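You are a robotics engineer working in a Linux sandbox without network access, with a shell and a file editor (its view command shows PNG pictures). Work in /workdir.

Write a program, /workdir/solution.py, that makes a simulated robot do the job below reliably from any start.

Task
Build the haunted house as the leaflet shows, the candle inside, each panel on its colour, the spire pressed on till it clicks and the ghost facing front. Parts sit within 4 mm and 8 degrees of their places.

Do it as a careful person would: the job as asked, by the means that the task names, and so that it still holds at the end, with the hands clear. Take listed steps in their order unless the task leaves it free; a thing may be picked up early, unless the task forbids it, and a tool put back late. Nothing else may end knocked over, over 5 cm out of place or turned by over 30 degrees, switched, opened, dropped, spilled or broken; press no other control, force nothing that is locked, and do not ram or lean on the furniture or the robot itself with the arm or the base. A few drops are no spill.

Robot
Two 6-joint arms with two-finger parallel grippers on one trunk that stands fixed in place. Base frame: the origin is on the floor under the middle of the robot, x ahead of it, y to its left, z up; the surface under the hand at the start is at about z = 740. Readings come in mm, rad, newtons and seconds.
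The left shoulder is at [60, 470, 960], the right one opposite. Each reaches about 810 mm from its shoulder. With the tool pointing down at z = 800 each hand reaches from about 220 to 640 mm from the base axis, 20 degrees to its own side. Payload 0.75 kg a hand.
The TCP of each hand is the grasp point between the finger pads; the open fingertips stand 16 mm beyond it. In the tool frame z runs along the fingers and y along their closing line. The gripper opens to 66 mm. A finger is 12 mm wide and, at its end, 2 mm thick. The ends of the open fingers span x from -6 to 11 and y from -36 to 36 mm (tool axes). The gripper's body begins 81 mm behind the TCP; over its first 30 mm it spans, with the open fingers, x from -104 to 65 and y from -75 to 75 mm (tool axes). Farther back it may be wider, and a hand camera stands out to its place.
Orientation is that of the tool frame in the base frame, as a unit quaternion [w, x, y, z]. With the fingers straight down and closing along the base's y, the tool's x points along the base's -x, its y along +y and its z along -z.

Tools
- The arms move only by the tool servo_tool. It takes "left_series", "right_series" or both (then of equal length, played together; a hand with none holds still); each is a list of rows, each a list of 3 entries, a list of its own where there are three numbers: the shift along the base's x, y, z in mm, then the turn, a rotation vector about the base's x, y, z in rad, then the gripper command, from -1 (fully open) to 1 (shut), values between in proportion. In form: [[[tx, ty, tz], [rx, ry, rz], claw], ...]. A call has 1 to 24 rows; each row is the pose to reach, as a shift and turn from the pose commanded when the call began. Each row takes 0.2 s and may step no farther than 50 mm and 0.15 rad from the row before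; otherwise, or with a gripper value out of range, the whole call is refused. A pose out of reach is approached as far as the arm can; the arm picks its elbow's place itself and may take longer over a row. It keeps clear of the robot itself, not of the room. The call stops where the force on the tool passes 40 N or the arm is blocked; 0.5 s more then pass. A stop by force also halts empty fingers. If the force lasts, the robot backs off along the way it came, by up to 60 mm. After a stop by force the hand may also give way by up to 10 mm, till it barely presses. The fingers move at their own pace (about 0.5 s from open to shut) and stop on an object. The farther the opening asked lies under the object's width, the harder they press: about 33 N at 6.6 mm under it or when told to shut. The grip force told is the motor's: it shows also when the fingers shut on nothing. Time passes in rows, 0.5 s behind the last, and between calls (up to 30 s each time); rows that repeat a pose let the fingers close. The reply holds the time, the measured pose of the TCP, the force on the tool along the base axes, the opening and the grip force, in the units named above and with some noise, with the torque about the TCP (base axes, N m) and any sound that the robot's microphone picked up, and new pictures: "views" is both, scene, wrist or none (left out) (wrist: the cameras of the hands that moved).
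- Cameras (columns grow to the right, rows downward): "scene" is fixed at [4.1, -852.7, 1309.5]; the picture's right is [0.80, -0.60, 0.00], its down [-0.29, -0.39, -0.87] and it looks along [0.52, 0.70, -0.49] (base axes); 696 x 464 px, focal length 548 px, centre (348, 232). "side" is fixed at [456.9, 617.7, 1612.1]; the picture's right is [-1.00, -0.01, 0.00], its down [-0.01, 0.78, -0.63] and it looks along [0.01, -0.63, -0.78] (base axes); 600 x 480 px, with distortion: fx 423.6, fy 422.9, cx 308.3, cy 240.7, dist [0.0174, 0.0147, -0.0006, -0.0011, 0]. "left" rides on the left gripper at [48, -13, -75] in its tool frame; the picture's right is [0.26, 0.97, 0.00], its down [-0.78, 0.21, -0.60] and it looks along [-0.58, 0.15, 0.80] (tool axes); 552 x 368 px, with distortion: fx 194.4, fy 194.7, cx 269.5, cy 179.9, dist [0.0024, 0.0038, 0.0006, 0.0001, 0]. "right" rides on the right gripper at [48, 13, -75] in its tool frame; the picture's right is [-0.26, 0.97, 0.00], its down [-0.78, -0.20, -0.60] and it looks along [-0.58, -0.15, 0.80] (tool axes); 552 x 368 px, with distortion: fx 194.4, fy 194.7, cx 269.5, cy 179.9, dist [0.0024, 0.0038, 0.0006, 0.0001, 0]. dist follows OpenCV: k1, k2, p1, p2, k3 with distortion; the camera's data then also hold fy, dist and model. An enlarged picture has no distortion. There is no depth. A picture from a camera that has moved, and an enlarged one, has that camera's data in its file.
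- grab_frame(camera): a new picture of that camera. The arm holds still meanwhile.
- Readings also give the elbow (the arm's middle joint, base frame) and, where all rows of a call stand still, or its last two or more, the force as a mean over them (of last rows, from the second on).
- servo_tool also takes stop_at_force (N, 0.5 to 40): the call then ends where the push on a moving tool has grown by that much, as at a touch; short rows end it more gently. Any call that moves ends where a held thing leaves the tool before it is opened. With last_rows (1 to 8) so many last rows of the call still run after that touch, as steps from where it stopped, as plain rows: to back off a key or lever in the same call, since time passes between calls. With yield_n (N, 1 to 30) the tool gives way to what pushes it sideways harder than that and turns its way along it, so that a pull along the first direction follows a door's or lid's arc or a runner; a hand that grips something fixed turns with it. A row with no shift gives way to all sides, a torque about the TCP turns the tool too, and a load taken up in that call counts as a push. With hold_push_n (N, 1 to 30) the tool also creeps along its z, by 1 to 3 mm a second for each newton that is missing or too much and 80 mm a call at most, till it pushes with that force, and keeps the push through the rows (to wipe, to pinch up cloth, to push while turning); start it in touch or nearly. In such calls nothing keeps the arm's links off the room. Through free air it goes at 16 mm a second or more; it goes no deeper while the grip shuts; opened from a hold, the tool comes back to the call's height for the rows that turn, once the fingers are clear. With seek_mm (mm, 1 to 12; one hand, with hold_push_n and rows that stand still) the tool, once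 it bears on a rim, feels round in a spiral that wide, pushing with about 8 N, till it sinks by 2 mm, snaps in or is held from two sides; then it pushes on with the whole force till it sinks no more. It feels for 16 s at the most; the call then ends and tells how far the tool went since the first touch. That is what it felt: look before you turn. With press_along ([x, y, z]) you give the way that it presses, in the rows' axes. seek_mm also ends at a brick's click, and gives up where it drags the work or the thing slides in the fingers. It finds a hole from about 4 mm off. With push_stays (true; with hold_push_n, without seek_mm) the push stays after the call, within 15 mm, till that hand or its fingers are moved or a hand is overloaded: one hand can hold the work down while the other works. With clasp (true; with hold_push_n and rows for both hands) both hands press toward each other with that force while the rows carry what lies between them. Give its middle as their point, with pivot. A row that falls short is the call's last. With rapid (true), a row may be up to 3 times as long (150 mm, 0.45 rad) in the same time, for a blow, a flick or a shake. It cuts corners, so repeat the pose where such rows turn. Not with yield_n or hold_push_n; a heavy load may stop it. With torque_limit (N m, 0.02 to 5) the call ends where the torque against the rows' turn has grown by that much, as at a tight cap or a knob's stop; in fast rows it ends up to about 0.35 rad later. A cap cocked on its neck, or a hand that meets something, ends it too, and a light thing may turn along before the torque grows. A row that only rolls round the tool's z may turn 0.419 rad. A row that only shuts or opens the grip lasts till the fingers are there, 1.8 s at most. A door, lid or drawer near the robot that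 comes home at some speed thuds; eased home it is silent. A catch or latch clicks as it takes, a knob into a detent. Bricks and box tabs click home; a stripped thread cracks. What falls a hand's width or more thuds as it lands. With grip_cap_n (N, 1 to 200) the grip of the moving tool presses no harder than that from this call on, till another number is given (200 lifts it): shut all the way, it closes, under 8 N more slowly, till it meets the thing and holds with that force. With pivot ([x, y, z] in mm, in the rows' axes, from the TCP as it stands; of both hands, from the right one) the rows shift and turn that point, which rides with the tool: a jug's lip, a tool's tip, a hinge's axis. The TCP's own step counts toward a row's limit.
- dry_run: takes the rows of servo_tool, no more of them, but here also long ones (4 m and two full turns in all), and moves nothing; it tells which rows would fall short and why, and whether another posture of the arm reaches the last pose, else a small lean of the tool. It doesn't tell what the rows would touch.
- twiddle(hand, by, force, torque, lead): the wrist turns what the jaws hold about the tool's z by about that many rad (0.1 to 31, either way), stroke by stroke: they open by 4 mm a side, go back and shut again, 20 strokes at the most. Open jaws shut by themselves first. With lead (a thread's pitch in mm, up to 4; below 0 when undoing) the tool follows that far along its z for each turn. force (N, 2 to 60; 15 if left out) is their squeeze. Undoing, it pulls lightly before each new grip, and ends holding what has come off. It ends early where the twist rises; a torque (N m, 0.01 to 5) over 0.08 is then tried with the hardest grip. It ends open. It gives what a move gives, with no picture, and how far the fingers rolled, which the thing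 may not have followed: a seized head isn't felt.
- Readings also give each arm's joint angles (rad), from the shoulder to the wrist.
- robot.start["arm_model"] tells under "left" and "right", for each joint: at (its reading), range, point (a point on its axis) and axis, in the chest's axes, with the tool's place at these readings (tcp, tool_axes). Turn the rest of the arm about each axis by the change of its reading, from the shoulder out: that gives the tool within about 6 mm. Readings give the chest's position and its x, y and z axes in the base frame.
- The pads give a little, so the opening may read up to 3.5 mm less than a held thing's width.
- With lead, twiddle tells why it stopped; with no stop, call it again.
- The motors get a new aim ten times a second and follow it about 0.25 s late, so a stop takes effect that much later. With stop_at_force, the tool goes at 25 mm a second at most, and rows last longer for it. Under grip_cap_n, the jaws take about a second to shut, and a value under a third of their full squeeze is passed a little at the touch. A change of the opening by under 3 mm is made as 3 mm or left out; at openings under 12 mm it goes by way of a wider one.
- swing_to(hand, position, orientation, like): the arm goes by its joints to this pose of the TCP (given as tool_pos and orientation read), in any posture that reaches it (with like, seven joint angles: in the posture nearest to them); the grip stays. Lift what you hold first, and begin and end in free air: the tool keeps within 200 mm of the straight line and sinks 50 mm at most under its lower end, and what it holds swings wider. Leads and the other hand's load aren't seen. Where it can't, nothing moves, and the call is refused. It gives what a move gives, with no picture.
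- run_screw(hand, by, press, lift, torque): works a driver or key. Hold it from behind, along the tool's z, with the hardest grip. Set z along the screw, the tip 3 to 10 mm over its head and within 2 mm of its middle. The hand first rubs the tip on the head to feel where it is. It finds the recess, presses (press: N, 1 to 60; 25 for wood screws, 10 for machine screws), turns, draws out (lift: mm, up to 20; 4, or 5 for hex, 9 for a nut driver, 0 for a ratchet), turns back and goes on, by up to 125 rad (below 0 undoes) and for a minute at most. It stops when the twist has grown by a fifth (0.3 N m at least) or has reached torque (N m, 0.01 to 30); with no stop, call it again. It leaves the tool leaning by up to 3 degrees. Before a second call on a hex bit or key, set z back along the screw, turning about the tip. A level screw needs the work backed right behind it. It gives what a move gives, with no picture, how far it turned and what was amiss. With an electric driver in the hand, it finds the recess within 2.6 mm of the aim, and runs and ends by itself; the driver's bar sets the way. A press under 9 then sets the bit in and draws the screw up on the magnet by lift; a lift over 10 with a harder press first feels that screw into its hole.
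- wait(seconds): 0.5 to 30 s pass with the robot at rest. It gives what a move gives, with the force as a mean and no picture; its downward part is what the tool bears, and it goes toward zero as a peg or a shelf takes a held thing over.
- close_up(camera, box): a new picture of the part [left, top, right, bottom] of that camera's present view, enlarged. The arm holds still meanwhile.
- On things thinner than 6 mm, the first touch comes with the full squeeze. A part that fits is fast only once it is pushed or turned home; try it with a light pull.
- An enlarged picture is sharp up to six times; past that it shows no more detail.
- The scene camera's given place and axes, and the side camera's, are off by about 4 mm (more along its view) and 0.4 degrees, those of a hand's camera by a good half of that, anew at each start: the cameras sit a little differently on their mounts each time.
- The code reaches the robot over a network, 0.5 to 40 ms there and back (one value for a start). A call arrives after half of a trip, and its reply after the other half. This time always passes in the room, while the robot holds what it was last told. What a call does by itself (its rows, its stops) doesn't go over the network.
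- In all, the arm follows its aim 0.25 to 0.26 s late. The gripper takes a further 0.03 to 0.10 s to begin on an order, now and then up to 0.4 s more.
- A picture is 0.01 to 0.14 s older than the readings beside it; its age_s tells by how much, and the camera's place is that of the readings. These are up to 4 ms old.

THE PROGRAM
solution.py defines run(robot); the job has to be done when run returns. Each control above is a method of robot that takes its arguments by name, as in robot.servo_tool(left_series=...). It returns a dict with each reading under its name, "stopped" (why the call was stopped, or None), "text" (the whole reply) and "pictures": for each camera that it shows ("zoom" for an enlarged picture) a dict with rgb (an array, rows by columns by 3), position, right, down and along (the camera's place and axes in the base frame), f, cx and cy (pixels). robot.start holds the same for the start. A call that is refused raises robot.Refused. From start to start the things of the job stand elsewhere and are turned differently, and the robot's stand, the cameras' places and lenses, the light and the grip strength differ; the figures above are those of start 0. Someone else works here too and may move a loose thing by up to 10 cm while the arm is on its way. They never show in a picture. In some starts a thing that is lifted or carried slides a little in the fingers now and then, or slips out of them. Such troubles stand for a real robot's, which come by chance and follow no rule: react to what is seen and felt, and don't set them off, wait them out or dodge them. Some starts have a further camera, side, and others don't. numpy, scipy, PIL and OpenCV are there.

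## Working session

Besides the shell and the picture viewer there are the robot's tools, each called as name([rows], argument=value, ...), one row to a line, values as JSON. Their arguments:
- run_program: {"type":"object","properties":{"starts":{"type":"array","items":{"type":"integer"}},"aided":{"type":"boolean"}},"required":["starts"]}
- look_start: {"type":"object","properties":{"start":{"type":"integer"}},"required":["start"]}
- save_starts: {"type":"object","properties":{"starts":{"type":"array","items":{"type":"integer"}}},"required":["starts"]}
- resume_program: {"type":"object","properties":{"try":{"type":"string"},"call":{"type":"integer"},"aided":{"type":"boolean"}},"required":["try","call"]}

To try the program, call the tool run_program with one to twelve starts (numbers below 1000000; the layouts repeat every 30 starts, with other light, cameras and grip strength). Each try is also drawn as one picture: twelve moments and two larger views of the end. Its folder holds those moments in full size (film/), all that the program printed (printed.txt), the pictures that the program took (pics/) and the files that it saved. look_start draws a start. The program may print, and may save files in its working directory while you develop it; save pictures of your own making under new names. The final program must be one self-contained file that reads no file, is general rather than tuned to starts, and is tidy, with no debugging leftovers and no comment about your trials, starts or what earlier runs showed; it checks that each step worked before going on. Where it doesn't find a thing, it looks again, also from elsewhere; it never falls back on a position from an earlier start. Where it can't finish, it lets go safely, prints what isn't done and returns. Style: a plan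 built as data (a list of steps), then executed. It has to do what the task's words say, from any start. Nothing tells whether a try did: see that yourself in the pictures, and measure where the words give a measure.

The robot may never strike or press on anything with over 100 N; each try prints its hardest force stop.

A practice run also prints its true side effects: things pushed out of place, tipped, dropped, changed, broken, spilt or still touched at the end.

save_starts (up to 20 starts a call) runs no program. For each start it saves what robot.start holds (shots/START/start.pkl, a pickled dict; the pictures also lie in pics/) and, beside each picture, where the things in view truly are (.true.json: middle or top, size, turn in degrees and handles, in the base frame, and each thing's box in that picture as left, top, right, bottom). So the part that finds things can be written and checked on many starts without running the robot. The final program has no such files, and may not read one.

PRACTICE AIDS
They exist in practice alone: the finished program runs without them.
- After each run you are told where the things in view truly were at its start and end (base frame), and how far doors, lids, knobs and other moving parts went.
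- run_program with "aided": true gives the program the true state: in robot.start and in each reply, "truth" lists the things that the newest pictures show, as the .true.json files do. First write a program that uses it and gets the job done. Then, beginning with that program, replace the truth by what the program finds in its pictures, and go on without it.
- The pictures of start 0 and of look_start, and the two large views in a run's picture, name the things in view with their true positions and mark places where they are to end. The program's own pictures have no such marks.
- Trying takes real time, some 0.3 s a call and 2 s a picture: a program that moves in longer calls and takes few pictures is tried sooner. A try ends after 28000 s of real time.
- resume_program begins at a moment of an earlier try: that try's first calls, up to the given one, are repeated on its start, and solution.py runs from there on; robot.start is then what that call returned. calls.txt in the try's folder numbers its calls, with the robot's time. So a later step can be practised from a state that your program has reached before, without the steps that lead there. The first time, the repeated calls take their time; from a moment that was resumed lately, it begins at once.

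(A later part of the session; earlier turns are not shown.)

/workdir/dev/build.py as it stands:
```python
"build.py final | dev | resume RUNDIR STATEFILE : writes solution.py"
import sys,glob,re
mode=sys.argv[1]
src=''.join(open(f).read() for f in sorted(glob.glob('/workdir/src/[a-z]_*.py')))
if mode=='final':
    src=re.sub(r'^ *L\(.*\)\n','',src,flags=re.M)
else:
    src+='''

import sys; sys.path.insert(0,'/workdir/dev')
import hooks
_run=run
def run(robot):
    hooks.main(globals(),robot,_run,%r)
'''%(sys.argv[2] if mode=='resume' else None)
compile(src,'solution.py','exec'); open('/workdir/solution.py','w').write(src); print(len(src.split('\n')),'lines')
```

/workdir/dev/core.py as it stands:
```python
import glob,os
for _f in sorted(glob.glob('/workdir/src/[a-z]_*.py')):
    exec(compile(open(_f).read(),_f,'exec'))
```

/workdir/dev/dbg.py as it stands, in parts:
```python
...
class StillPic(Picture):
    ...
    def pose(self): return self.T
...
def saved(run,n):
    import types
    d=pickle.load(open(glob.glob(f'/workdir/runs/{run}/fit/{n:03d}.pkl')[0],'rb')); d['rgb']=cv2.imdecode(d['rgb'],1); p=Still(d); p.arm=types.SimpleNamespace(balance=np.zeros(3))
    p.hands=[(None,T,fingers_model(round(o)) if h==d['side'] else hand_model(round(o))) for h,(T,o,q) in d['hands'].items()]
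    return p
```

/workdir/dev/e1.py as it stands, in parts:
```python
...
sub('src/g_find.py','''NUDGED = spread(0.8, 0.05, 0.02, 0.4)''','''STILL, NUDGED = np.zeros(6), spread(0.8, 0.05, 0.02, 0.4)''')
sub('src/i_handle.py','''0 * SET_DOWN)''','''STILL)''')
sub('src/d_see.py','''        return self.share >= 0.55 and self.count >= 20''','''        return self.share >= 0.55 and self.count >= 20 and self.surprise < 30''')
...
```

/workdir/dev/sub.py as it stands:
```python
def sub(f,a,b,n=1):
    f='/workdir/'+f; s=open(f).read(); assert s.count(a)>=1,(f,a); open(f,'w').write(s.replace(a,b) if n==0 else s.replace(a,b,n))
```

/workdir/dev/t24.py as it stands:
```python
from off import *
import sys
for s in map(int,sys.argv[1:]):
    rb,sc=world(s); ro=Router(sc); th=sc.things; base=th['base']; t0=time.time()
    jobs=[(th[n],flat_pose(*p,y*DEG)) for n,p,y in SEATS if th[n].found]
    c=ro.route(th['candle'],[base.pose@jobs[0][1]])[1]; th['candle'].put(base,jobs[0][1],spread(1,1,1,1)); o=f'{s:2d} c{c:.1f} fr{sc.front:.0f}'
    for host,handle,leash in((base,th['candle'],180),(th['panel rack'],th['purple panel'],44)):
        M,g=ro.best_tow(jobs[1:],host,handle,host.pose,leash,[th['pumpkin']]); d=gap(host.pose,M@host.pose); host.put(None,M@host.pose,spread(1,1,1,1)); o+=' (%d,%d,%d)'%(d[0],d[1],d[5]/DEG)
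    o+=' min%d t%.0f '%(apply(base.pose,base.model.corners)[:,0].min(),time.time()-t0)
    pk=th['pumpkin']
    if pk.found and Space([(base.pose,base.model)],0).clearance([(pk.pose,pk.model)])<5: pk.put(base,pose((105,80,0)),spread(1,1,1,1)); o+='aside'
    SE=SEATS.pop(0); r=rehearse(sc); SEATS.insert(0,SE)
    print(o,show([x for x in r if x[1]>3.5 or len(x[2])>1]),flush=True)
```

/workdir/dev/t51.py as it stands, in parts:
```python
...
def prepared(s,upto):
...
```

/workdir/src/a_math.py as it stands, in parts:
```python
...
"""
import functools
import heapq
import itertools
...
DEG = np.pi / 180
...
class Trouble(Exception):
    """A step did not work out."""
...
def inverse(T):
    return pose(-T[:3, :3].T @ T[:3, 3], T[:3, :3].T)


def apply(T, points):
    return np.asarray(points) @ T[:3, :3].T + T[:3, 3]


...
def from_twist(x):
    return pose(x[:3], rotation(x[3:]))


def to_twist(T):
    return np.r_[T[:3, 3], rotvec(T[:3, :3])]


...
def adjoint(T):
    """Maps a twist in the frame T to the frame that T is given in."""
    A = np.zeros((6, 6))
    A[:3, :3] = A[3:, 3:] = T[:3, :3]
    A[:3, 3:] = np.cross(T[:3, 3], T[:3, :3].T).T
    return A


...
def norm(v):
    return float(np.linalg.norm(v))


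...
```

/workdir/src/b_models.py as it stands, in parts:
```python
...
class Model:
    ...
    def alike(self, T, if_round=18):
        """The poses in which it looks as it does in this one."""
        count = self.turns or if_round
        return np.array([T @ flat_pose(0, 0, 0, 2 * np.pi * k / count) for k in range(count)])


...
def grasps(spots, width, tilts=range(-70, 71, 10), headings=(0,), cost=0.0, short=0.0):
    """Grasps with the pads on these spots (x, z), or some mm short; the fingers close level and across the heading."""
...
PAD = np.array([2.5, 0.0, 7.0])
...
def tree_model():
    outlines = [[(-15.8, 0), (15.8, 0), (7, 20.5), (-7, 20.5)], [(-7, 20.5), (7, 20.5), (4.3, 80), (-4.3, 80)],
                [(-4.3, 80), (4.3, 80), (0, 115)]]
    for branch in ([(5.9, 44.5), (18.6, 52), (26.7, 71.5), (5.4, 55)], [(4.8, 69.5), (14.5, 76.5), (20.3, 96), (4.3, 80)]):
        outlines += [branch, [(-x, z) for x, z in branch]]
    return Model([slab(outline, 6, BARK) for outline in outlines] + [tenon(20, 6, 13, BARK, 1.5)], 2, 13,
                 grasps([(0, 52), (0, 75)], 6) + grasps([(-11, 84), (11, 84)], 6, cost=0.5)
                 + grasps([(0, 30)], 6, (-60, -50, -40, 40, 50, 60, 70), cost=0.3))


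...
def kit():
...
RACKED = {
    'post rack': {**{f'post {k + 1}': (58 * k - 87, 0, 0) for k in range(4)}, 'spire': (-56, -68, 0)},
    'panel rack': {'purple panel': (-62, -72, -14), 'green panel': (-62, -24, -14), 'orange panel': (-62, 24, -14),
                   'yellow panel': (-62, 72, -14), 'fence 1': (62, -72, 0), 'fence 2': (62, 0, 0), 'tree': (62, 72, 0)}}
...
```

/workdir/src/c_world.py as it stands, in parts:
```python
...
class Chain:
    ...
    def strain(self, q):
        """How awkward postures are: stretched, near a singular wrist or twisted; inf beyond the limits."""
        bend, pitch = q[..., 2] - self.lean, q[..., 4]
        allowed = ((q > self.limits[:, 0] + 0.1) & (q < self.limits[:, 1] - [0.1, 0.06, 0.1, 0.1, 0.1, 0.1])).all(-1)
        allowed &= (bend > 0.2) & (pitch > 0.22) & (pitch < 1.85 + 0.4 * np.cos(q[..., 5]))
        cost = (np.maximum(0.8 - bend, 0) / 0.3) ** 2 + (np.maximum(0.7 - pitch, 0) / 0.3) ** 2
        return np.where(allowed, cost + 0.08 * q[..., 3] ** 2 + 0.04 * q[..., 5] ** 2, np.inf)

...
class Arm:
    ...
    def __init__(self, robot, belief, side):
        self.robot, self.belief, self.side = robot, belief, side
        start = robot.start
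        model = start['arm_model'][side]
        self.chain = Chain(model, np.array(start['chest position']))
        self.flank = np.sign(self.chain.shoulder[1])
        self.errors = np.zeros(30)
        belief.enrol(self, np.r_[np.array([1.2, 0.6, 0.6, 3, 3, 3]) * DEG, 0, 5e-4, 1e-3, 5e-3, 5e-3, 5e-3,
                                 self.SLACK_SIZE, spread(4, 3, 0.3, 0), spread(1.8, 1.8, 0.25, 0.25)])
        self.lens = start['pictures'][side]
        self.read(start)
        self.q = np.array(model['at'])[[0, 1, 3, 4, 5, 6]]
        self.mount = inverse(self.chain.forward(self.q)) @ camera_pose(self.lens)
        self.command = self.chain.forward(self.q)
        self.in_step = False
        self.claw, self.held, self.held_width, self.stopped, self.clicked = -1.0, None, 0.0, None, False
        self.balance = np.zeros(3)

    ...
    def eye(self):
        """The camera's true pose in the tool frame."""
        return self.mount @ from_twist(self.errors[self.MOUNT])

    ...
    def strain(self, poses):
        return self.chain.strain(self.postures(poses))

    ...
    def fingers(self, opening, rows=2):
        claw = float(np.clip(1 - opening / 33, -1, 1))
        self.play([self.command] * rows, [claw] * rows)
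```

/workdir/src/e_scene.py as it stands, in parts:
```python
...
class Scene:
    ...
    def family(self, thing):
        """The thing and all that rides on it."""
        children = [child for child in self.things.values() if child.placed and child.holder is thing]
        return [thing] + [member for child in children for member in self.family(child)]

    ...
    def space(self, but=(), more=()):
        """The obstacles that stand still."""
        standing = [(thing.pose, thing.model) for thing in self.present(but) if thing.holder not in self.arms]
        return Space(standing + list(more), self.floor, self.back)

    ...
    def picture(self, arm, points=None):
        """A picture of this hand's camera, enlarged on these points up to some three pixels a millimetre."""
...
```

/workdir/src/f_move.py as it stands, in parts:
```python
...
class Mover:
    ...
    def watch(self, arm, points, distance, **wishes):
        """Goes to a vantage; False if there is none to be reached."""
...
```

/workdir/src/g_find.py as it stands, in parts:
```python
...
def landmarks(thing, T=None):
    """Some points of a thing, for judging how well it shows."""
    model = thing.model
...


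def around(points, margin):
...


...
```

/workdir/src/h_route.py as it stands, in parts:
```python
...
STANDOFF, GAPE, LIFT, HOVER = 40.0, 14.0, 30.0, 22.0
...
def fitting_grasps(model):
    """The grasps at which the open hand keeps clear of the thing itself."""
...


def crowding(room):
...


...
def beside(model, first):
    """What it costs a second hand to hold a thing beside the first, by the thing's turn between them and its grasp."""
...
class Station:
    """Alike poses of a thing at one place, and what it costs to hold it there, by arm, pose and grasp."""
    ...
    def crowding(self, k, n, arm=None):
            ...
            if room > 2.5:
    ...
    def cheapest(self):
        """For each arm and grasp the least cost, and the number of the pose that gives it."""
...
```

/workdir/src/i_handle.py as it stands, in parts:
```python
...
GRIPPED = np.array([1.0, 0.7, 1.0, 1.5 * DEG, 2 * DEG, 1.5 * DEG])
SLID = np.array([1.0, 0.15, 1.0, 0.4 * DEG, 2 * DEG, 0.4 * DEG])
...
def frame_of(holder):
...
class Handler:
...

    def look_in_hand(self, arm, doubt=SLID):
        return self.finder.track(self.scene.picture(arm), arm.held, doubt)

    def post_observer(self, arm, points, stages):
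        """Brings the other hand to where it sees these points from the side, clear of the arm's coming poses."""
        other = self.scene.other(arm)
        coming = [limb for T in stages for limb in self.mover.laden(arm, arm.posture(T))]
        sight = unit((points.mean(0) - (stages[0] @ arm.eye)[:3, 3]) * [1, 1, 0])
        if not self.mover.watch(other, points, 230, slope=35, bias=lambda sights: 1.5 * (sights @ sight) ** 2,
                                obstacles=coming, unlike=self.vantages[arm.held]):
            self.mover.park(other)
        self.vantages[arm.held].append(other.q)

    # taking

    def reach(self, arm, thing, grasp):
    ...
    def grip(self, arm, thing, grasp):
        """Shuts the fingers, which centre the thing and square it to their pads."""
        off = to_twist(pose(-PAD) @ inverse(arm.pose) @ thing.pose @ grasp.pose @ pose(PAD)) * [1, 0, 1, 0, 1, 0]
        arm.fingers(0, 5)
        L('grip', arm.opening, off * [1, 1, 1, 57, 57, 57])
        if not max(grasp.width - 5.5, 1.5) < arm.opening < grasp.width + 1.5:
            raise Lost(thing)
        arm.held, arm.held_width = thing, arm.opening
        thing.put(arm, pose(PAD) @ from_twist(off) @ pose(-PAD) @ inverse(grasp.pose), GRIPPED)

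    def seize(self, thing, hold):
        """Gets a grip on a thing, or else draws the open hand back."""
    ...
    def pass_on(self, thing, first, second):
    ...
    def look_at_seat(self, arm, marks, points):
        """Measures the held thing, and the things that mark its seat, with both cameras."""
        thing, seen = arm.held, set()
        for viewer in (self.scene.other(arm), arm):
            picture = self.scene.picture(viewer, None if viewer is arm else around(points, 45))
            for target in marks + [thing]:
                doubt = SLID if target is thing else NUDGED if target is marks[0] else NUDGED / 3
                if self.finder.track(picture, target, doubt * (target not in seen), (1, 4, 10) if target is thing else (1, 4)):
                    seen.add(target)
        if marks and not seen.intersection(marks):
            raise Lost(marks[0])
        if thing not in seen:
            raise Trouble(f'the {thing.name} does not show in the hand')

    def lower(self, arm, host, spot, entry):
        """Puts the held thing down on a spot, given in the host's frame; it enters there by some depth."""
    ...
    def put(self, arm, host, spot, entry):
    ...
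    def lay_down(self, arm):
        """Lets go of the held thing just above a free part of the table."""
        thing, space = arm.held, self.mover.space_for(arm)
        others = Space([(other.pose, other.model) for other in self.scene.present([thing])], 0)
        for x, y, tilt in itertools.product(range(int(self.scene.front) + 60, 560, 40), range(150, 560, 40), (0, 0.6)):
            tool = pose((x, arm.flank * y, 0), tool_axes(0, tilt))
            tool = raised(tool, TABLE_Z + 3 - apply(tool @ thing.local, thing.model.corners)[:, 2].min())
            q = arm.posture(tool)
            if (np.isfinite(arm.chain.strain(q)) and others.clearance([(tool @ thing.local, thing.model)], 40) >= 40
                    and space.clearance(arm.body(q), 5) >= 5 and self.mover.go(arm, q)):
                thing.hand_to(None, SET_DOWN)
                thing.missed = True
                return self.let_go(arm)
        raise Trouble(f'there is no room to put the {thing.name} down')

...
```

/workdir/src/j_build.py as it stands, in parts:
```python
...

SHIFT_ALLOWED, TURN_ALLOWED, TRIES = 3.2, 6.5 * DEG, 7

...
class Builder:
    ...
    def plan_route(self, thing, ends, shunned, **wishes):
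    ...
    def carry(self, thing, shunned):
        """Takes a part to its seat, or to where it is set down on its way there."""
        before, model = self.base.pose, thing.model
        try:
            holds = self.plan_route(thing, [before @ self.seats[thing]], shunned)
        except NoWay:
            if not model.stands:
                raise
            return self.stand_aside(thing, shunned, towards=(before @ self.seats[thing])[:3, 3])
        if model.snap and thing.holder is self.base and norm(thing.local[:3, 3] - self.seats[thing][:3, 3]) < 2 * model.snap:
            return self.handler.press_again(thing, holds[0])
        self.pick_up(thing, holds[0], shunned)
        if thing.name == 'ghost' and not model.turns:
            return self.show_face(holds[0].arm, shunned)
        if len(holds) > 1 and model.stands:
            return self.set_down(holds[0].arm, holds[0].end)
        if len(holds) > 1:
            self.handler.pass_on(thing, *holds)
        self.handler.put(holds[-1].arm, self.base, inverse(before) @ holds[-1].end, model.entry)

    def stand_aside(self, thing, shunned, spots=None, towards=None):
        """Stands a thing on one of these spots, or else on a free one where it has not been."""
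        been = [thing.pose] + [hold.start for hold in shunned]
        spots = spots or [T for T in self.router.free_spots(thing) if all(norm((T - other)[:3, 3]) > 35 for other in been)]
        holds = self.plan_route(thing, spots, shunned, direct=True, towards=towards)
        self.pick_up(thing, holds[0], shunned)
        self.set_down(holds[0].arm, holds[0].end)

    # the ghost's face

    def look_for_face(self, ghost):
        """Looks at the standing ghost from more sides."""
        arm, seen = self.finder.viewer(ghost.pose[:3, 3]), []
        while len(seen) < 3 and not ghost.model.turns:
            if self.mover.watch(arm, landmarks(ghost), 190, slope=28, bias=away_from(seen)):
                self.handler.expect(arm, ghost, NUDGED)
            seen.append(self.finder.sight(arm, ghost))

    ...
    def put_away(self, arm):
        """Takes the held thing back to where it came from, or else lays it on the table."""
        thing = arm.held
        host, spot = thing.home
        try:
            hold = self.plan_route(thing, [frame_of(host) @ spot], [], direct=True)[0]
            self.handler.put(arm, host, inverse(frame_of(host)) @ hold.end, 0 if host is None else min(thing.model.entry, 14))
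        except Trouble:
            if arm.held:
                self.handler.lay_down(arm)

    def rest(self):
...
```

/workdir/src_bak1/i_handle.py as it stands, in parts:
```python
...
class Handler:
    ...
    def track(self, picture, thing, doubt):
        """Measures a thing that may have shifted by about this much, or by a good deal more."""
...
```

View /tmp/m.png

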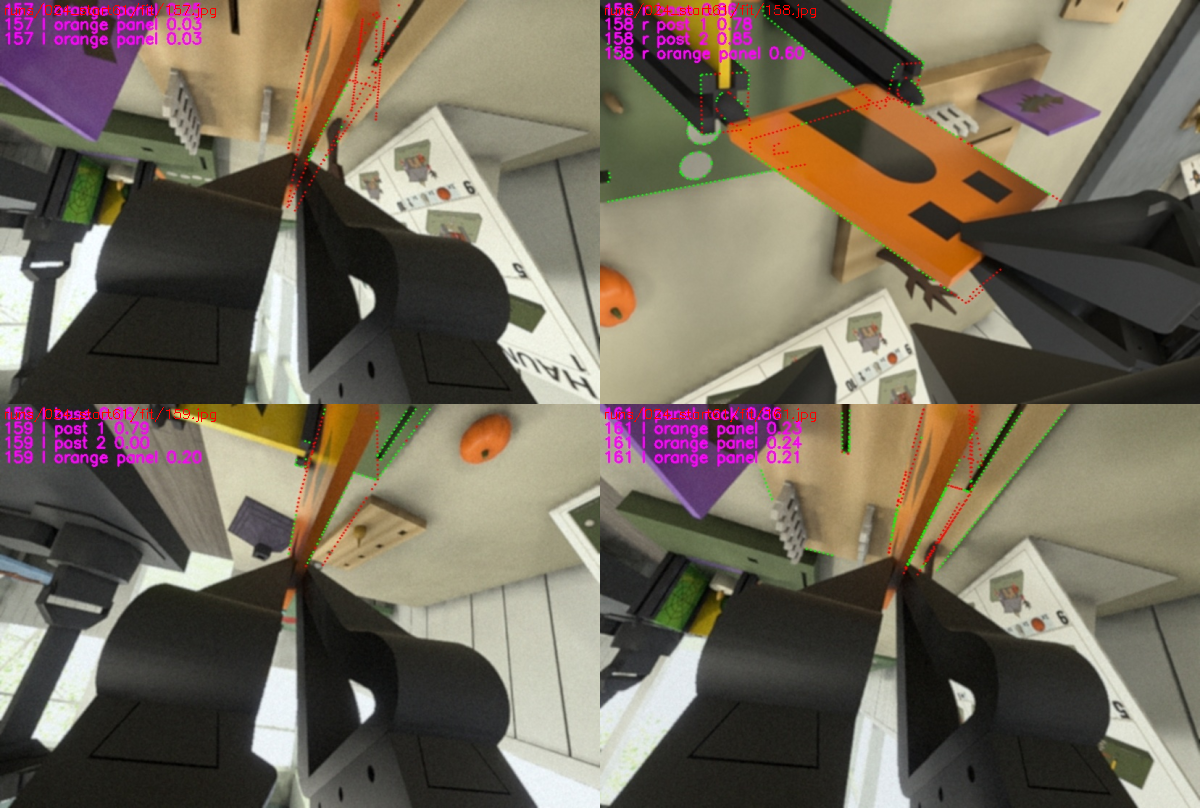

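```bash
cd /workdir/dev && cat > t57.py <<'EOF'
from dbg import *
K=kit()
def test(run,n,name,side,ref=None):
    p=saved(run,n); d=p.d; H=d['hands'][side][0]; T0=d['things'][name] if ref is None else H@ref
    others=[(None,T,K[k]) for k,T in d['things'].items() if k!=name]+p.hands
    SL=np.array([1.0,0.15,1.0,0.4*DEG,2*DEG,0.4*DEG])
    def fit(T,scale):
        A=adjoint(inverse(T)@H@pose(PAD)); C=A@np.diag((SL*scale)**2+GRIPPED**2*.3)@A.T
        return p.fit([(np.eye(4),K[name])],T,C,lambda T:others)
    def rel(T): return to_twist(pose(-PAD)@inverse(H)@T@inverse(T0)@H@pose(PAD))*[1,1,1,57,57,57]
    t=time.time()
    for s in (1,4,10):
        f=fit(T0,s); print(n,'scale',s,'%.2f'%f.share,f.count,int(f.surprise),rel(f.pose))
    R=[]
    for x,z,a in itertools.product((-8,0,8),(-8,0,8),(-24,-12,0,12,24)):
        T=H@pose(PAD)@from_twist(np.array([x,0,z,0,a*DEG,0]))@pose(-PAD)@inverse(H)@T0
        f=fit(T,3); R.append((f.share,f.count,rel(f.pose)))
    for r in sorted(R,key=lambda r:-r[0])[:5]: print('   %.2f'%r[0],r[1],r[2])
    print(time.time()-t)
    return inverse(H)@T0
ref=test('024_start61',157,'orange panel','left')
for n in (158,159,161): test('024_start61',n,'orange panel','left',ref)
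EOF
python t57.py
```

```text
157 scale 1 0.21 29 7 [ 1.62 -0.41  0.53 -0.28 -4.75 -0.91]
157 scale 4 0.07 9 3 [-2.89 -0.4   2.26 -1.41 -0.02 -2.19]
157 scale 10 0.32 25 15 [  6.38   1.34   3.59 -13.66   1.72   7.27]
   0.66 50 [  9.93   0.17   7.81  -0.06 -16.48   0.88]
   0.33 23 [ 6.27 -0.85 11.39  0.24 19.08 -1.72]
   0.33 13 [-10.92  -0.42  -5.41  -2.42   1.41  -1.72]
   0.32 60 [  7.14   0.56  -2.49   0.75 -13.1   -0.5 ]
   0.31 60 [  7.88   0.53  -3.8    0.61 -15.62   0.42]
0.9974091053009033
158 scale 1 0.59 88 20 [ 0.36 -0.04  1.27 -1.55 -9.33  0.26]
158 scale 4 0.94 148 7 [  5.53   0.47   8.8   -0.68 -11.39  -0.37]
158 scale 10 0.95 156 1 [  6.12   0.77   8.75  -0.64 -11.58  -0.47]
   0.95 151 [  5.75   0.54   8.78  -0.67 -11.48  -0.37]
   0.95 151 [  5.99   0.68   8.76  -0.65 -11.57  -0.42]
   0.95 152 [  4.98   0.17   8.87  -0.7  -11.26  -0.24]
   0.95 151 [  4.8    0.08   8.88  -0.71 -11.19  -0.21]
   0.95 150 [  5.4    0.39   8.83  -0.69 -11.33  -0.32]
1.4245905876159668
159 scale 1 0.23 24 5 [ 1.49 -0.4   0.59 -0.6  -3.66 -0.65]
159 scale 4 0.09 7 4 [-3.83 -0.46  2.42 -1.55  0.49 -2.42]
159 scale 10 0.13 5 2 [ 6.85 -0.56 12.05 -1.46  4.   -0.08]
   0.73 43 [  8.12   0.29   8.69  -1.41 -13.27   0.62]
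   0.73 50 [  3.77   0.16   9.54  -1.09 -17.23   1.5 ]
   0.71 47 [  9.59  -0.39   3.8   -1.09 -18.78   1.68]
   0.62 47 [  9.54   0.29   8.    -0.56 -17.69   1.43]
   0.47 28 [ -5.54  -0.33  10.76  -0.66 -20.13   1.58]
0.9310345649719238
161 scale 1 0.18 29 7 [ 1.58 -0.28  0.48 -0.68 -5.05 -0.55]
161 scale 4 0.10 28 1 [ 0.41 -0.17 -1.58 -0.94 -6.71 -1.17]
161 scale 10 0.08 4 1 [ 2.07 -0.96  4.5  -2.51 -3.36 -1.11]
   0.78 48 [  9.95   0.27   7.89  -0.55 -16.52   1.05]
   0.76 42 [  3.21   0.19   9.87  -1.13 -16.83   1.38]
   0.39 66 [ 6.24  0.   -4.58 -0.27 -9.7  -1.07]
   0.39 65 [ 6.33 -0.   -4.49 -0.28 -9.45 -1.11]
   0.37 65 [  7.11  -0.44  -8.32  -0.52 -12.93  -0.12]
0.9099984169006348
```

```bash
cd /workdir && cat > dev/e2.py <<'EOF'
from sub import sub
sub('src/i_handle.py','''    def look_in_hand(self, arm, doubt=SLID):
        return self.finder.track(self.scene.picture(arm), arm.held, doubt)
''','''    def look_in_hand(self, arm, doubt=SLID):
        """Measures the held thing; where that hand's camera fails, the other one looks from the side."""
        thing, other, across = arm.held, self.scene.other(arm), arm.pose[:3, 1]
        if not self.finder.track(self.scene.picture(arm), thing, doubt):
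            if self.mover.watch(other, landmarks(thing), 220, slope=25, bias=lambda sights: -3 * (sights @ across) ** 2):
                self.finder.track(self.scene.picture(other, around(landmarks(thing), 45)), thing, doubt)
        self.check_grip(arm)

    def check_grip(self, arm):
        """Calls for a new route if the held thing has slid far in the fingers."""
        slide = to_twist(pose(-PAD) @ arm.held.local @ inverse(arm.grip) @ pose(PAD))
        if norm(slide[:3]) > 6 or abs(slide[4]) > 6 * DEG:
            arm.grip = arm.held.local
            raise Trouble(f'the {arm.held.name} has slid in the fingers')
''')
sub('src/i_handle.py','''        arm.held, arm.held_width = thing, arm.opening
        thing.put(arm, pose(PAD) @ from_twist(off) @ pose(-PAD) @ inverse(grasp.pose), GRIPPED)
''','''        thing.put(arm, pose(PAD) @ from_twist(off) @ pose(-PAD) @ inverse(grasp.pose), GRIPPED)
        arm.held, arm.held_width, arm.grip = thing, arm.opening, thing.local
''')
sub('src/i_handle.py','''            raise Trouble(f'the {thing.name} does not show in the hand')
''','''            raise Trouble(f'the {thing.name} does not show in the hand')
        self.check_grip(arm)
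''')
sub('src/i_handle.py','range(int(self.scene.front) + 60, 560, 40)','range(int(self.scene.front) + 130, 600, 40)')
sub('src/c_world.py','''        self.claw, self.held, self.held_width, self.stopped, self.clicked = -1.0, None, 0.0, None, False
''','''        self.claw, self.stopped, self.clicked = -1.0, None, False
        self.held, self.held_width, self.grip = None, 0.0, None
''')
sub('src/j_build.py','''        except NoWay:
            if not model.stands:
                raise
            return self.stand_aside(thing, shunned, towards=(before @ self.seats[thing])[:3, 3])
''','''        except NoWay:
            if model.stands:
                return self.stand_aside(thing, shunned, towards=(before @ self.seats[thing])[:3, 3])
            if thing.holder in self.scene.arms:
                return self.put_back(thing)
            raise
''')
sub('src/j_build.py','''    # the ghost's face
''','''    def put_back(self, thing):
        """Takes the held thing back to where it came from, or to any free place for its like in that rack."""
        host, spot = thing.home
        places = [place for name, place in RACKED.get(host and host.name, {}).items()
                  if np.allclose(self.scene.things[name].model.high, thing.model.high)
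                  and all(norm(part.local[:3, 3] - place) > 10 for part in self.scene.family(host)[1:])]
        before = frame_of(host)
        holds = self.plan_route(thing, [before @ T for T in [*map(pose, places)] or [spot]], [])
        if len(holds) > 1:
            self.handler.pass_on(thing, *holds)
        self.handler.put(holds[-1].arm, host, inverse(before) @ holds[-1].end, 0 if host is None else min(thing.model.entry, 14))

    # the ghost's face
''')
sub('src/j_build.py','''        """Takes the held thing back to where it came from, or else lays it on the table."""
        thing = arm.held
        host, spot = thing.home
        try:
            hold = self.plan_route(thing, [frame_of(host) @ spot], [], direct=True)[0]
            self.handler.put(arm, host, inverse(frame_of(host)) @ hold.end, 0 if host is None else min(thing.model.entry, 14))
        except Trouble:
            if arm.held:
                self.handler.lay_down(arm)
''','''        """Stands the held thing somewhere or puts it back, or else lays it on the table."""
        for _ in range(2):
            with contextlib.suppress(Trouble):
                if arm.held:
                    self.stand_aside(arm.held, []) if arm.held.model.stands else self.put_back(arm.held)
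        if arm.held:
            self.handler.lay_down(arm)
''')
sub('src/a_math.py','import functools\n','import contextlib\nimport functools\n')
sub('src/j_build.py','3.2, 6.5 * DEG, 7','3.2, 6.5 * DEG, 10')
EOF
cd dev && python e2.py && python t51.py 10 tree && python t24.py 10
```

```text
[653. 219. 760.] [494. -69. 772.] 166 [399.  -5. 772.]
take [[((18, 0, 84), -70, 0.5), ((18, 0, 85), -60, 0.6), ((-17, 0, 89), 70, 0.6), ((-16, 0, 90), 60, 0.6), ((7, 0, 76), -60, 0.7), ((-5, 0, 81), 60, 0.8), ((-4, 0, 85), -60, 0.8), ((18, 0, 87), -50, 0.9), ((6, 0, 90), 60, 0.9), ((-15, 0, 90), 50, 1.0), ((7, 0, 55), -50, 1.0), ((-4, 0, 58), 50, 1.0)], []]
give [[], [((12, 0, 91), 10, 2.3)]]
10 c4.2 fr306 (-103,61,-7) (-35,11,2) min236 t10  yel:lr9.9 grl:l4.2 tre:linf fe1:l4.8 t=1
```

```bash
cd /workdir/dev && cat > t58.py <<'EOF'
from t51 import *
sc,ro,t,seat=prepared(10,'tree'); m=t.model; g=fitting_grasps(m); sp=sc.space(but=[t])
ta=Station(sc.arms,g,m.alike(t.pose),LIFT,sp).cheapest()[0]; st=Station(sc.arms,g,m.alike(seat),m.entry+HOVER,sp); gi=st.cheapest()[0]
d=lambda n:(tuple(apply(g[n].pose,PAD).round().astype(int).tolist()),round(np.degrees(np.arctan2(g[n].pose[0,2],-g[n].pose[2,2]))))
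print([(d(n),round(ta[0,n],1)) for n in np.flatnonzero(np.isfinite(ta[0]))])
for a in (0,1):
  for k in (0,1):
    print(a,k,[(d(n),round(float(st.strain[a,k,n]),1),round(float(st.crowding(k,n,sc.arms[a])),1)) for n in np.flatnonzero(np.isfinite(st.strain[a,k]))])
sh=np.array([beside(m,x) for x in g])
for n in np.flatnonzero(np.isfinite(gi[1])):
    print(d(n),[(d(i),sh[i,:,n].round(1)) for i in range(len(g)) if np.isfinite(sh[i,:,n]).any()])
EOF
python t58.py
```

```text
[(((0, 0, 52), -50), np.float64(1.0)), (((0, 0, 52), -40), np.float64(1.8)), (((0, 0, 52), 40), np.float64(1.9)), (((0, 0, 52), 50), np.float64(1.0)), (((0, 0, 75), -60), np.float64(0.7)), (((0, 0, 75), -50), np.float64(1.0)), (((0, 0, 75), -40), np.float64(2.1)), (((0, 0, 75), 40), np.float64(2.3)), (((0, 0, 75), 50), np.float64(1.1)), (((0, 0, 75), 60), np.float64(0.8)), (((-11, 0, 84), -60), np.float64(0.8)), (((-11, 0, 84), -50), np.float64(1.4)), (((-11, 0, 84), -40), np.float64(2.9)), (((-11, 0, 84), 40), np.float64(1.9)), (((-11, 0, 84), 50), np.float64(1.0)), (((-11, 0, 84), 60), np.float64(0.6)), (((-11, 0, 84), 70), np.float64(0.6)), (((11, 0, 84), -70), np.float64(0.5)), (((11, 0, 84), -60), np.float64(0.6)), (((11, 0, 84), -50), np.float64(0.9)), (((11, 0, 84), -40), np.float64(1.8)), (((11, 0, 84), 40), np.float64(3.3)), (((11, 0, 84), 50), np.float64(1.5)), (((11, 0, 84), 60), np.float64(0.9))]
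0 0 [(((0, 0, 52), -70), 0.3, inf), (((0, 0, 52), -60), 0.2, inf), (((0, 0, 52), -50), 0.5, inf), (((0, 0, 52), -40), 2.0, inf), (((0, 0, 75), -70), 0.3, inf), (((0, 0, 75), -60), 0.2, inf), (((0, 0, 75), -50), 0.5, inf), (((0, 0, 75), -40), 2.4, inf), (((-11, 0, 84), -70), 0.3, inf), (((-11, 0, 84), -60), 0.3, inf), (((-11, 0, 84), -50), 1.0, inf), (((11, 0, 84), -70), 0.3, inf), (((11, 0, 84), -60), 0.2, inf), (((11, 0, 84), -50), 0.3, inf), (((11, 0, 84), -40), 1.5, inf), (((0, 0, 30), -60), 0.2, inf), (((0, 0, 30), -50), 0.5, inf), (((0, 0, 30), -40), 1.8, inf)]
0 1 [(((0, 0, 52), 40), 2.3, inf), (((0, 0, 52), 50), 0.5, inf), (((0, 0, 52), 60), 0.3, inf), (((0, 0, 52), 70), 0.4, inf), (((0, 0, 75), 40), 3.0, inf), (((0, 0, 75), 50), 0.6, inf), (((0, 0, 75), 60), 0.2, inf), (((0, 0, 75), 70), 0.4, inf), (((-11, 0, 84), 40), 1.8, inf), (((-11, 0, 84), 50), 0.3, inf), (((-11, 0, 84), 60), 0.2, inf), (((-11, 0, 84), 70), 0.4, inf), (((11, 0, 84), 50), 1.1, inf), (((11, 0, 84), 60), 0.3, inf), (((11, 0, 84), 70), 0.4, inf), (((0, 0, 30), 50), 0.5, inf), (((0, 0, 30), 60), 0.3, inf), (((0, 0, 30), 70), 0.4, inf)]
1 0 [(((0, 0, 52), -70), 0.2, inf), (((0, 0, 52), -60), 0.2, inf), (((0, 0, 52), -50), 0.2, inf), (((0, 0, 52), -40), 0.1, inf), (((0, 0, 52), -30), 0.1, inf), (((0, 0, 52), -20), 0.2, inf), (((0, 0, 52), -10), 0.7, inf), (((0, 0, 52), 0), 3.1, inf), (((0, 0, 75), -70), 0.2, inf), (((0, 0, 75), -60), 0.2, inf), (((0, 0, 75), -50), 0.2, inf), (((0, 0, 75), -40), 0.1, inf), (((0, 0, 75), -30), 0.2, inf), (((0, 0, 75), -20), 0.2, inf), (((0, 0, 75), -10), 0.9, inf), (((-11, 0, 84), -70), 0.2, inf), (((-11, 0, 84), -60), 0.2, inf), (((-11, 0, 84), -50), 0.2, inf), (((-11, 0, 84), -40), 0.2, inf), (((-11, 0, 84), -30), 0.2, inf), (((-11, 0, 84), -20), 0.4, inf), (((-11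, 0, 84), -10), 1.7, inf), (((11, 0, 84), -70), 0.2, inf), (((11, 0, 84), -60), 0.2, inf), (((11, 0, 84), -50), 0.2, inf), (((11, 0, 84), -40), 0.1, inf), (((11, 0, 84), -30), 0.2, inf), (((11, 0, 84), -20), 0.2, inf), (((11, 0, 84), -10), 0.7, inf), (((0, 0, 30), -60), 0.2, inf), (((0, 0, 30), -50), 0.2, inf), (((0, 0, 30), -40), 0.1, inf)]
1 1 [(((0, 0, 52), 0), 3.9, inf), (((0, 0, 52), 10), 0.7, inf), (((0, 0, 52), 20), 0.1, inf), (((0, 0, 52), 30), 0.1, inf), (((0, 0, 52), 40), 0.2, inf), (((0, 0, 52), 50), 0.2, inf), (((0, 0, 52), 60), 0.3, inf), (((0, 0, 52), 70), 0.4, inf), (((0, 0, 75), 10), 1.0, inf), (((0, 0, 75), 20), 0.2, inf), (((0, 0, 75), 30), 0.1, inf), (((0, 0, 75), 40), 0.1, inf), (((0, 0, 75), 50), 0.2, inf), (((0, 0, 75), 60), 0.3, inf), (((0, 0, 75), 70), 0.3, inf), (((-11, 0, 84), 10), 0.8, inf), (((-11, 0, 84), 20), 0.1, inf), (((-11, 0, 84), 30), 0.1, inf), (((-11, 0, 84), 40), 0.1, inf), (((-11, 0, 84), 50), 0.2, inf), (((-11, 0, 84), 60), 0.3, inf), (((-11, 0, 84), 70), 0.3, inf), (((11, 0, 84), 10), 1.9, 0.4), (((11, 0, 84), 20), 0.3, inf), (((11, 0, 84), 30), 0.1, inf), (((11, 0, 84), 40), 0.1, inf), (((11, 0, 84), 50), 0.2, inf), (((11, 0, 84), 60), 0.3, inf), (((11, 0, 84), 70), 0.3, inf), (((0, 0, 30), 40), 0.2, inf), (((0, 0, 30), 50), 0.2, inf), (((0, 0, 30), 60), 0.3, inf), (((0, 0, 30), 70), 0.4, inf)]
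((11, 0, 84), 10) [(((0, 0, 30), -60), array([inf, 1.8])), (((0, 0, 30), 70), array([inf, 0.4]))]
```

```bash
cd /workdir/dev && cat > e3.py <<'EOF'
from sub import sub
sub('src/b_models.py','''                 + grasps([(0, 30)], 6, (-60, -50, -40, 40, 50, 60, 70), cost=0.3))''','''                 + grasps([(0, 30)], 6, (-60, -50, -40, 40, 50, 60, 70), cost=0.3)
                 + grasps([(0, 31)], 13, (-70, -60, 60, 70, 80), (90,), cost=1, short=2))''')
EOF
python e3.py; python t58.py | head -1; (python t24.py 0 1 2 3 4 5 6 7 8 9 10 11 12 13 14 > /tmp/a.txt &  python t24.py 15 16 17 18 19 20 21 22 23 24 25 26 27 28 29 > /tmp/b.txt; wait); cat /tmp/a.txt /tmp/b.txt
```

```text
[(((0, 0, 52), -50), np.float64(1.0)), (((0, 0, 52), -40), np.float64(1.8)), (((0, 0, 52), 40), np.float64(1.9)), (((0, 0, 52), 50), np.float64(1.0)), (((0, 0, 75), -60), np.float64(0.7)), (((0, 0, 75), -50), np.float64(1.0)), (((0, 0, 75), -40), np.float64(2.1)), (((0, 0, 75), 40), np.float64(2.3)), (((0, 0, 75), 50), np.float64(1.1)), (((0, 0, 75), 60), np.float64(0.8)), (((-11, 0, 84), -60), np.float64(0.8)), (((-11, 0, 84), -50), np.float64(1.4)), (((-11, 0, 84), -40), np.float64(2.9)), (((-11, 0, 84), 40), np.float64(1.9)), (((-11, 0, 84), 50), np.float64(1.0)), (((-11, 0, 84), 60), np.float64(0.6)), (((-11, 0, 84), 70), np.float64(0.6)), (((11, 0, 84), -70), np.float64(0.5)), (((11, 0, 84), -60), np.float64(0.6)), (((11, 0, 84), -50), np.float64(0.9)), (((11, 0, 84), -40), np.float64(1.8)), (((11, 0, 84), 40), np.float64(3.3)), (((11, 0, 84), 50), np.float64(1.5)), (((11, 0, 84), 60), np.float64(0.9))]
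 0 c2.7 fr260 (-44,45,4) (0,0,0) min231 t10  fe2:lr4.9 t=0
 1 c2.6 fr285 (0,0,0) (-43,-2,6) min298 t11  yel:lr9.7 ght:linf tre:lr5.3 fe1:lr4.9 t=1
 2 c2.8 fr234 (-109,89,6) (0,0,0) min215 t10 aside pun:r4.6 t=1
 3 c2.6 fr261 (-77,28,3) (0,0,0) min239 t10  pul:lr9.9 fe2:lr4.9 t=1
 4 c2.4 fr252 (-78,59,-3) (0,0,0) min248 t11 aside pun:lr9.5 ght:rl8.0 fe1:lr5.0 t=3
 5 c2.9 fr290 (-124,46,1) (0,0,0) min265 t10 aside  t=0
 6 c2.7 fr247 (-108,43,4) (0,0,0) min232 t13 aside pul:lr9.8 fe2:lr5.0 t=1
 7 c1.9 fr246 (0,0,0) (0,0,0) min292 t14  ght:rl6.7 tre:lr5.9 fe1:lr4.9 t=4
 8 c2.3 fr257 (-14,31,1) (0,0,0) min244 t14  fe2:lr5.1 t=0
 9 c2.9 fr215 (-74,46,-5) (0,0,0) min199 t14  pun:rl10.4 tre:lr7.8 t=3
10 c4.2 fr306 (-88,92,-7) (-35,11,2) min253 t13  yel:l3.6 tre:lr8.3 t=1
11 c2.7 fr257 (-134,17,9) (0,0,0) min191 t13  fe1:lr5.2 fe2:lr10.2 t=1
12 c3.3 fr304 (-124,29,2) (0,0,0) min267 t12   t=0
13 c2.9 fr233 (-140,14,0) (0,0,0) min242 t11   t=0
14 c2.0 fr247 (-44,31,-2) (0,0,0) min235 t12   t=0
15 c2.5 fr253 (-93,15,0) (0,0,0) min257 t10  ght:rl7.3 tre:lr4.8 fe1:lr4.9 t=3
16 c3.2 fr257 (-125,75,3) (0,0,0) min251 t10   t=0
17 c2.8 fr248 (-103,-44,-8) (0,0,0) min191 t9  grl:lr9.7 orl:lr9.8 ght:rr7.8 tre:lr7.5 t=2
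18 c2.5 fr239 (-124,-43,-4) (0,0,0) min212 t10   t=0
19 c2.6 fr251 (-44,46,3) (0,0,0) min240 t10  fe1:lr5.1 fe2:lr4.9 t=0
20 c2.9 fr211 (-74,30,-5) (0,0,0) min188 t10  yel:l3.9 grl:lr9.8 pun:rl9.2 tre:lr6.5 t=2
21 c2.7 fr256 (-125,76,1) (0,0,0) min228 t10   t=0
22 c2.4 fr280 (-108,28,-3) (0,0,0) min255 t13  ght:rl6.2 fe1:lr4.8 t=3
23 c1.8 fr254 (-60,-62,2) (0,0,0) min208 t13  fe2:lr4.8 t=0
24 c2.3 fr199 (-103,15,7) (0,0,0) min189 t14  fe2:lr5.4 t=0
25 c2.7 fr252 (-60,47,-2) (0,0,0) min196 t13  grl:lr9.8 tre:l4.9 t=1
26 c2.6 fr295 (-118,-14,8) (-43,3,5) min227 t12  ght:rr8.2 fe1:lr5.1 fe2:lr7.7 t=1
27 c2.0 fr246 (-148,-15,10) (0,0,0) min195 t13  fe2:lr10.5 t=0
28 c2.9 fr246 (-138,72,8) (0,0,0) min199 t12  po3:r4.4 fe1:lr10.9 t=0
29 c2.8 fr240 (-155,43,-5) (0,0,0) min232 t12  ght:rl7.7 tre:lr4.7 fe1:lr4.8 t=2
```

```bash
cd /workdir && python dev/build.py dev
```

```text
2527 lines
```

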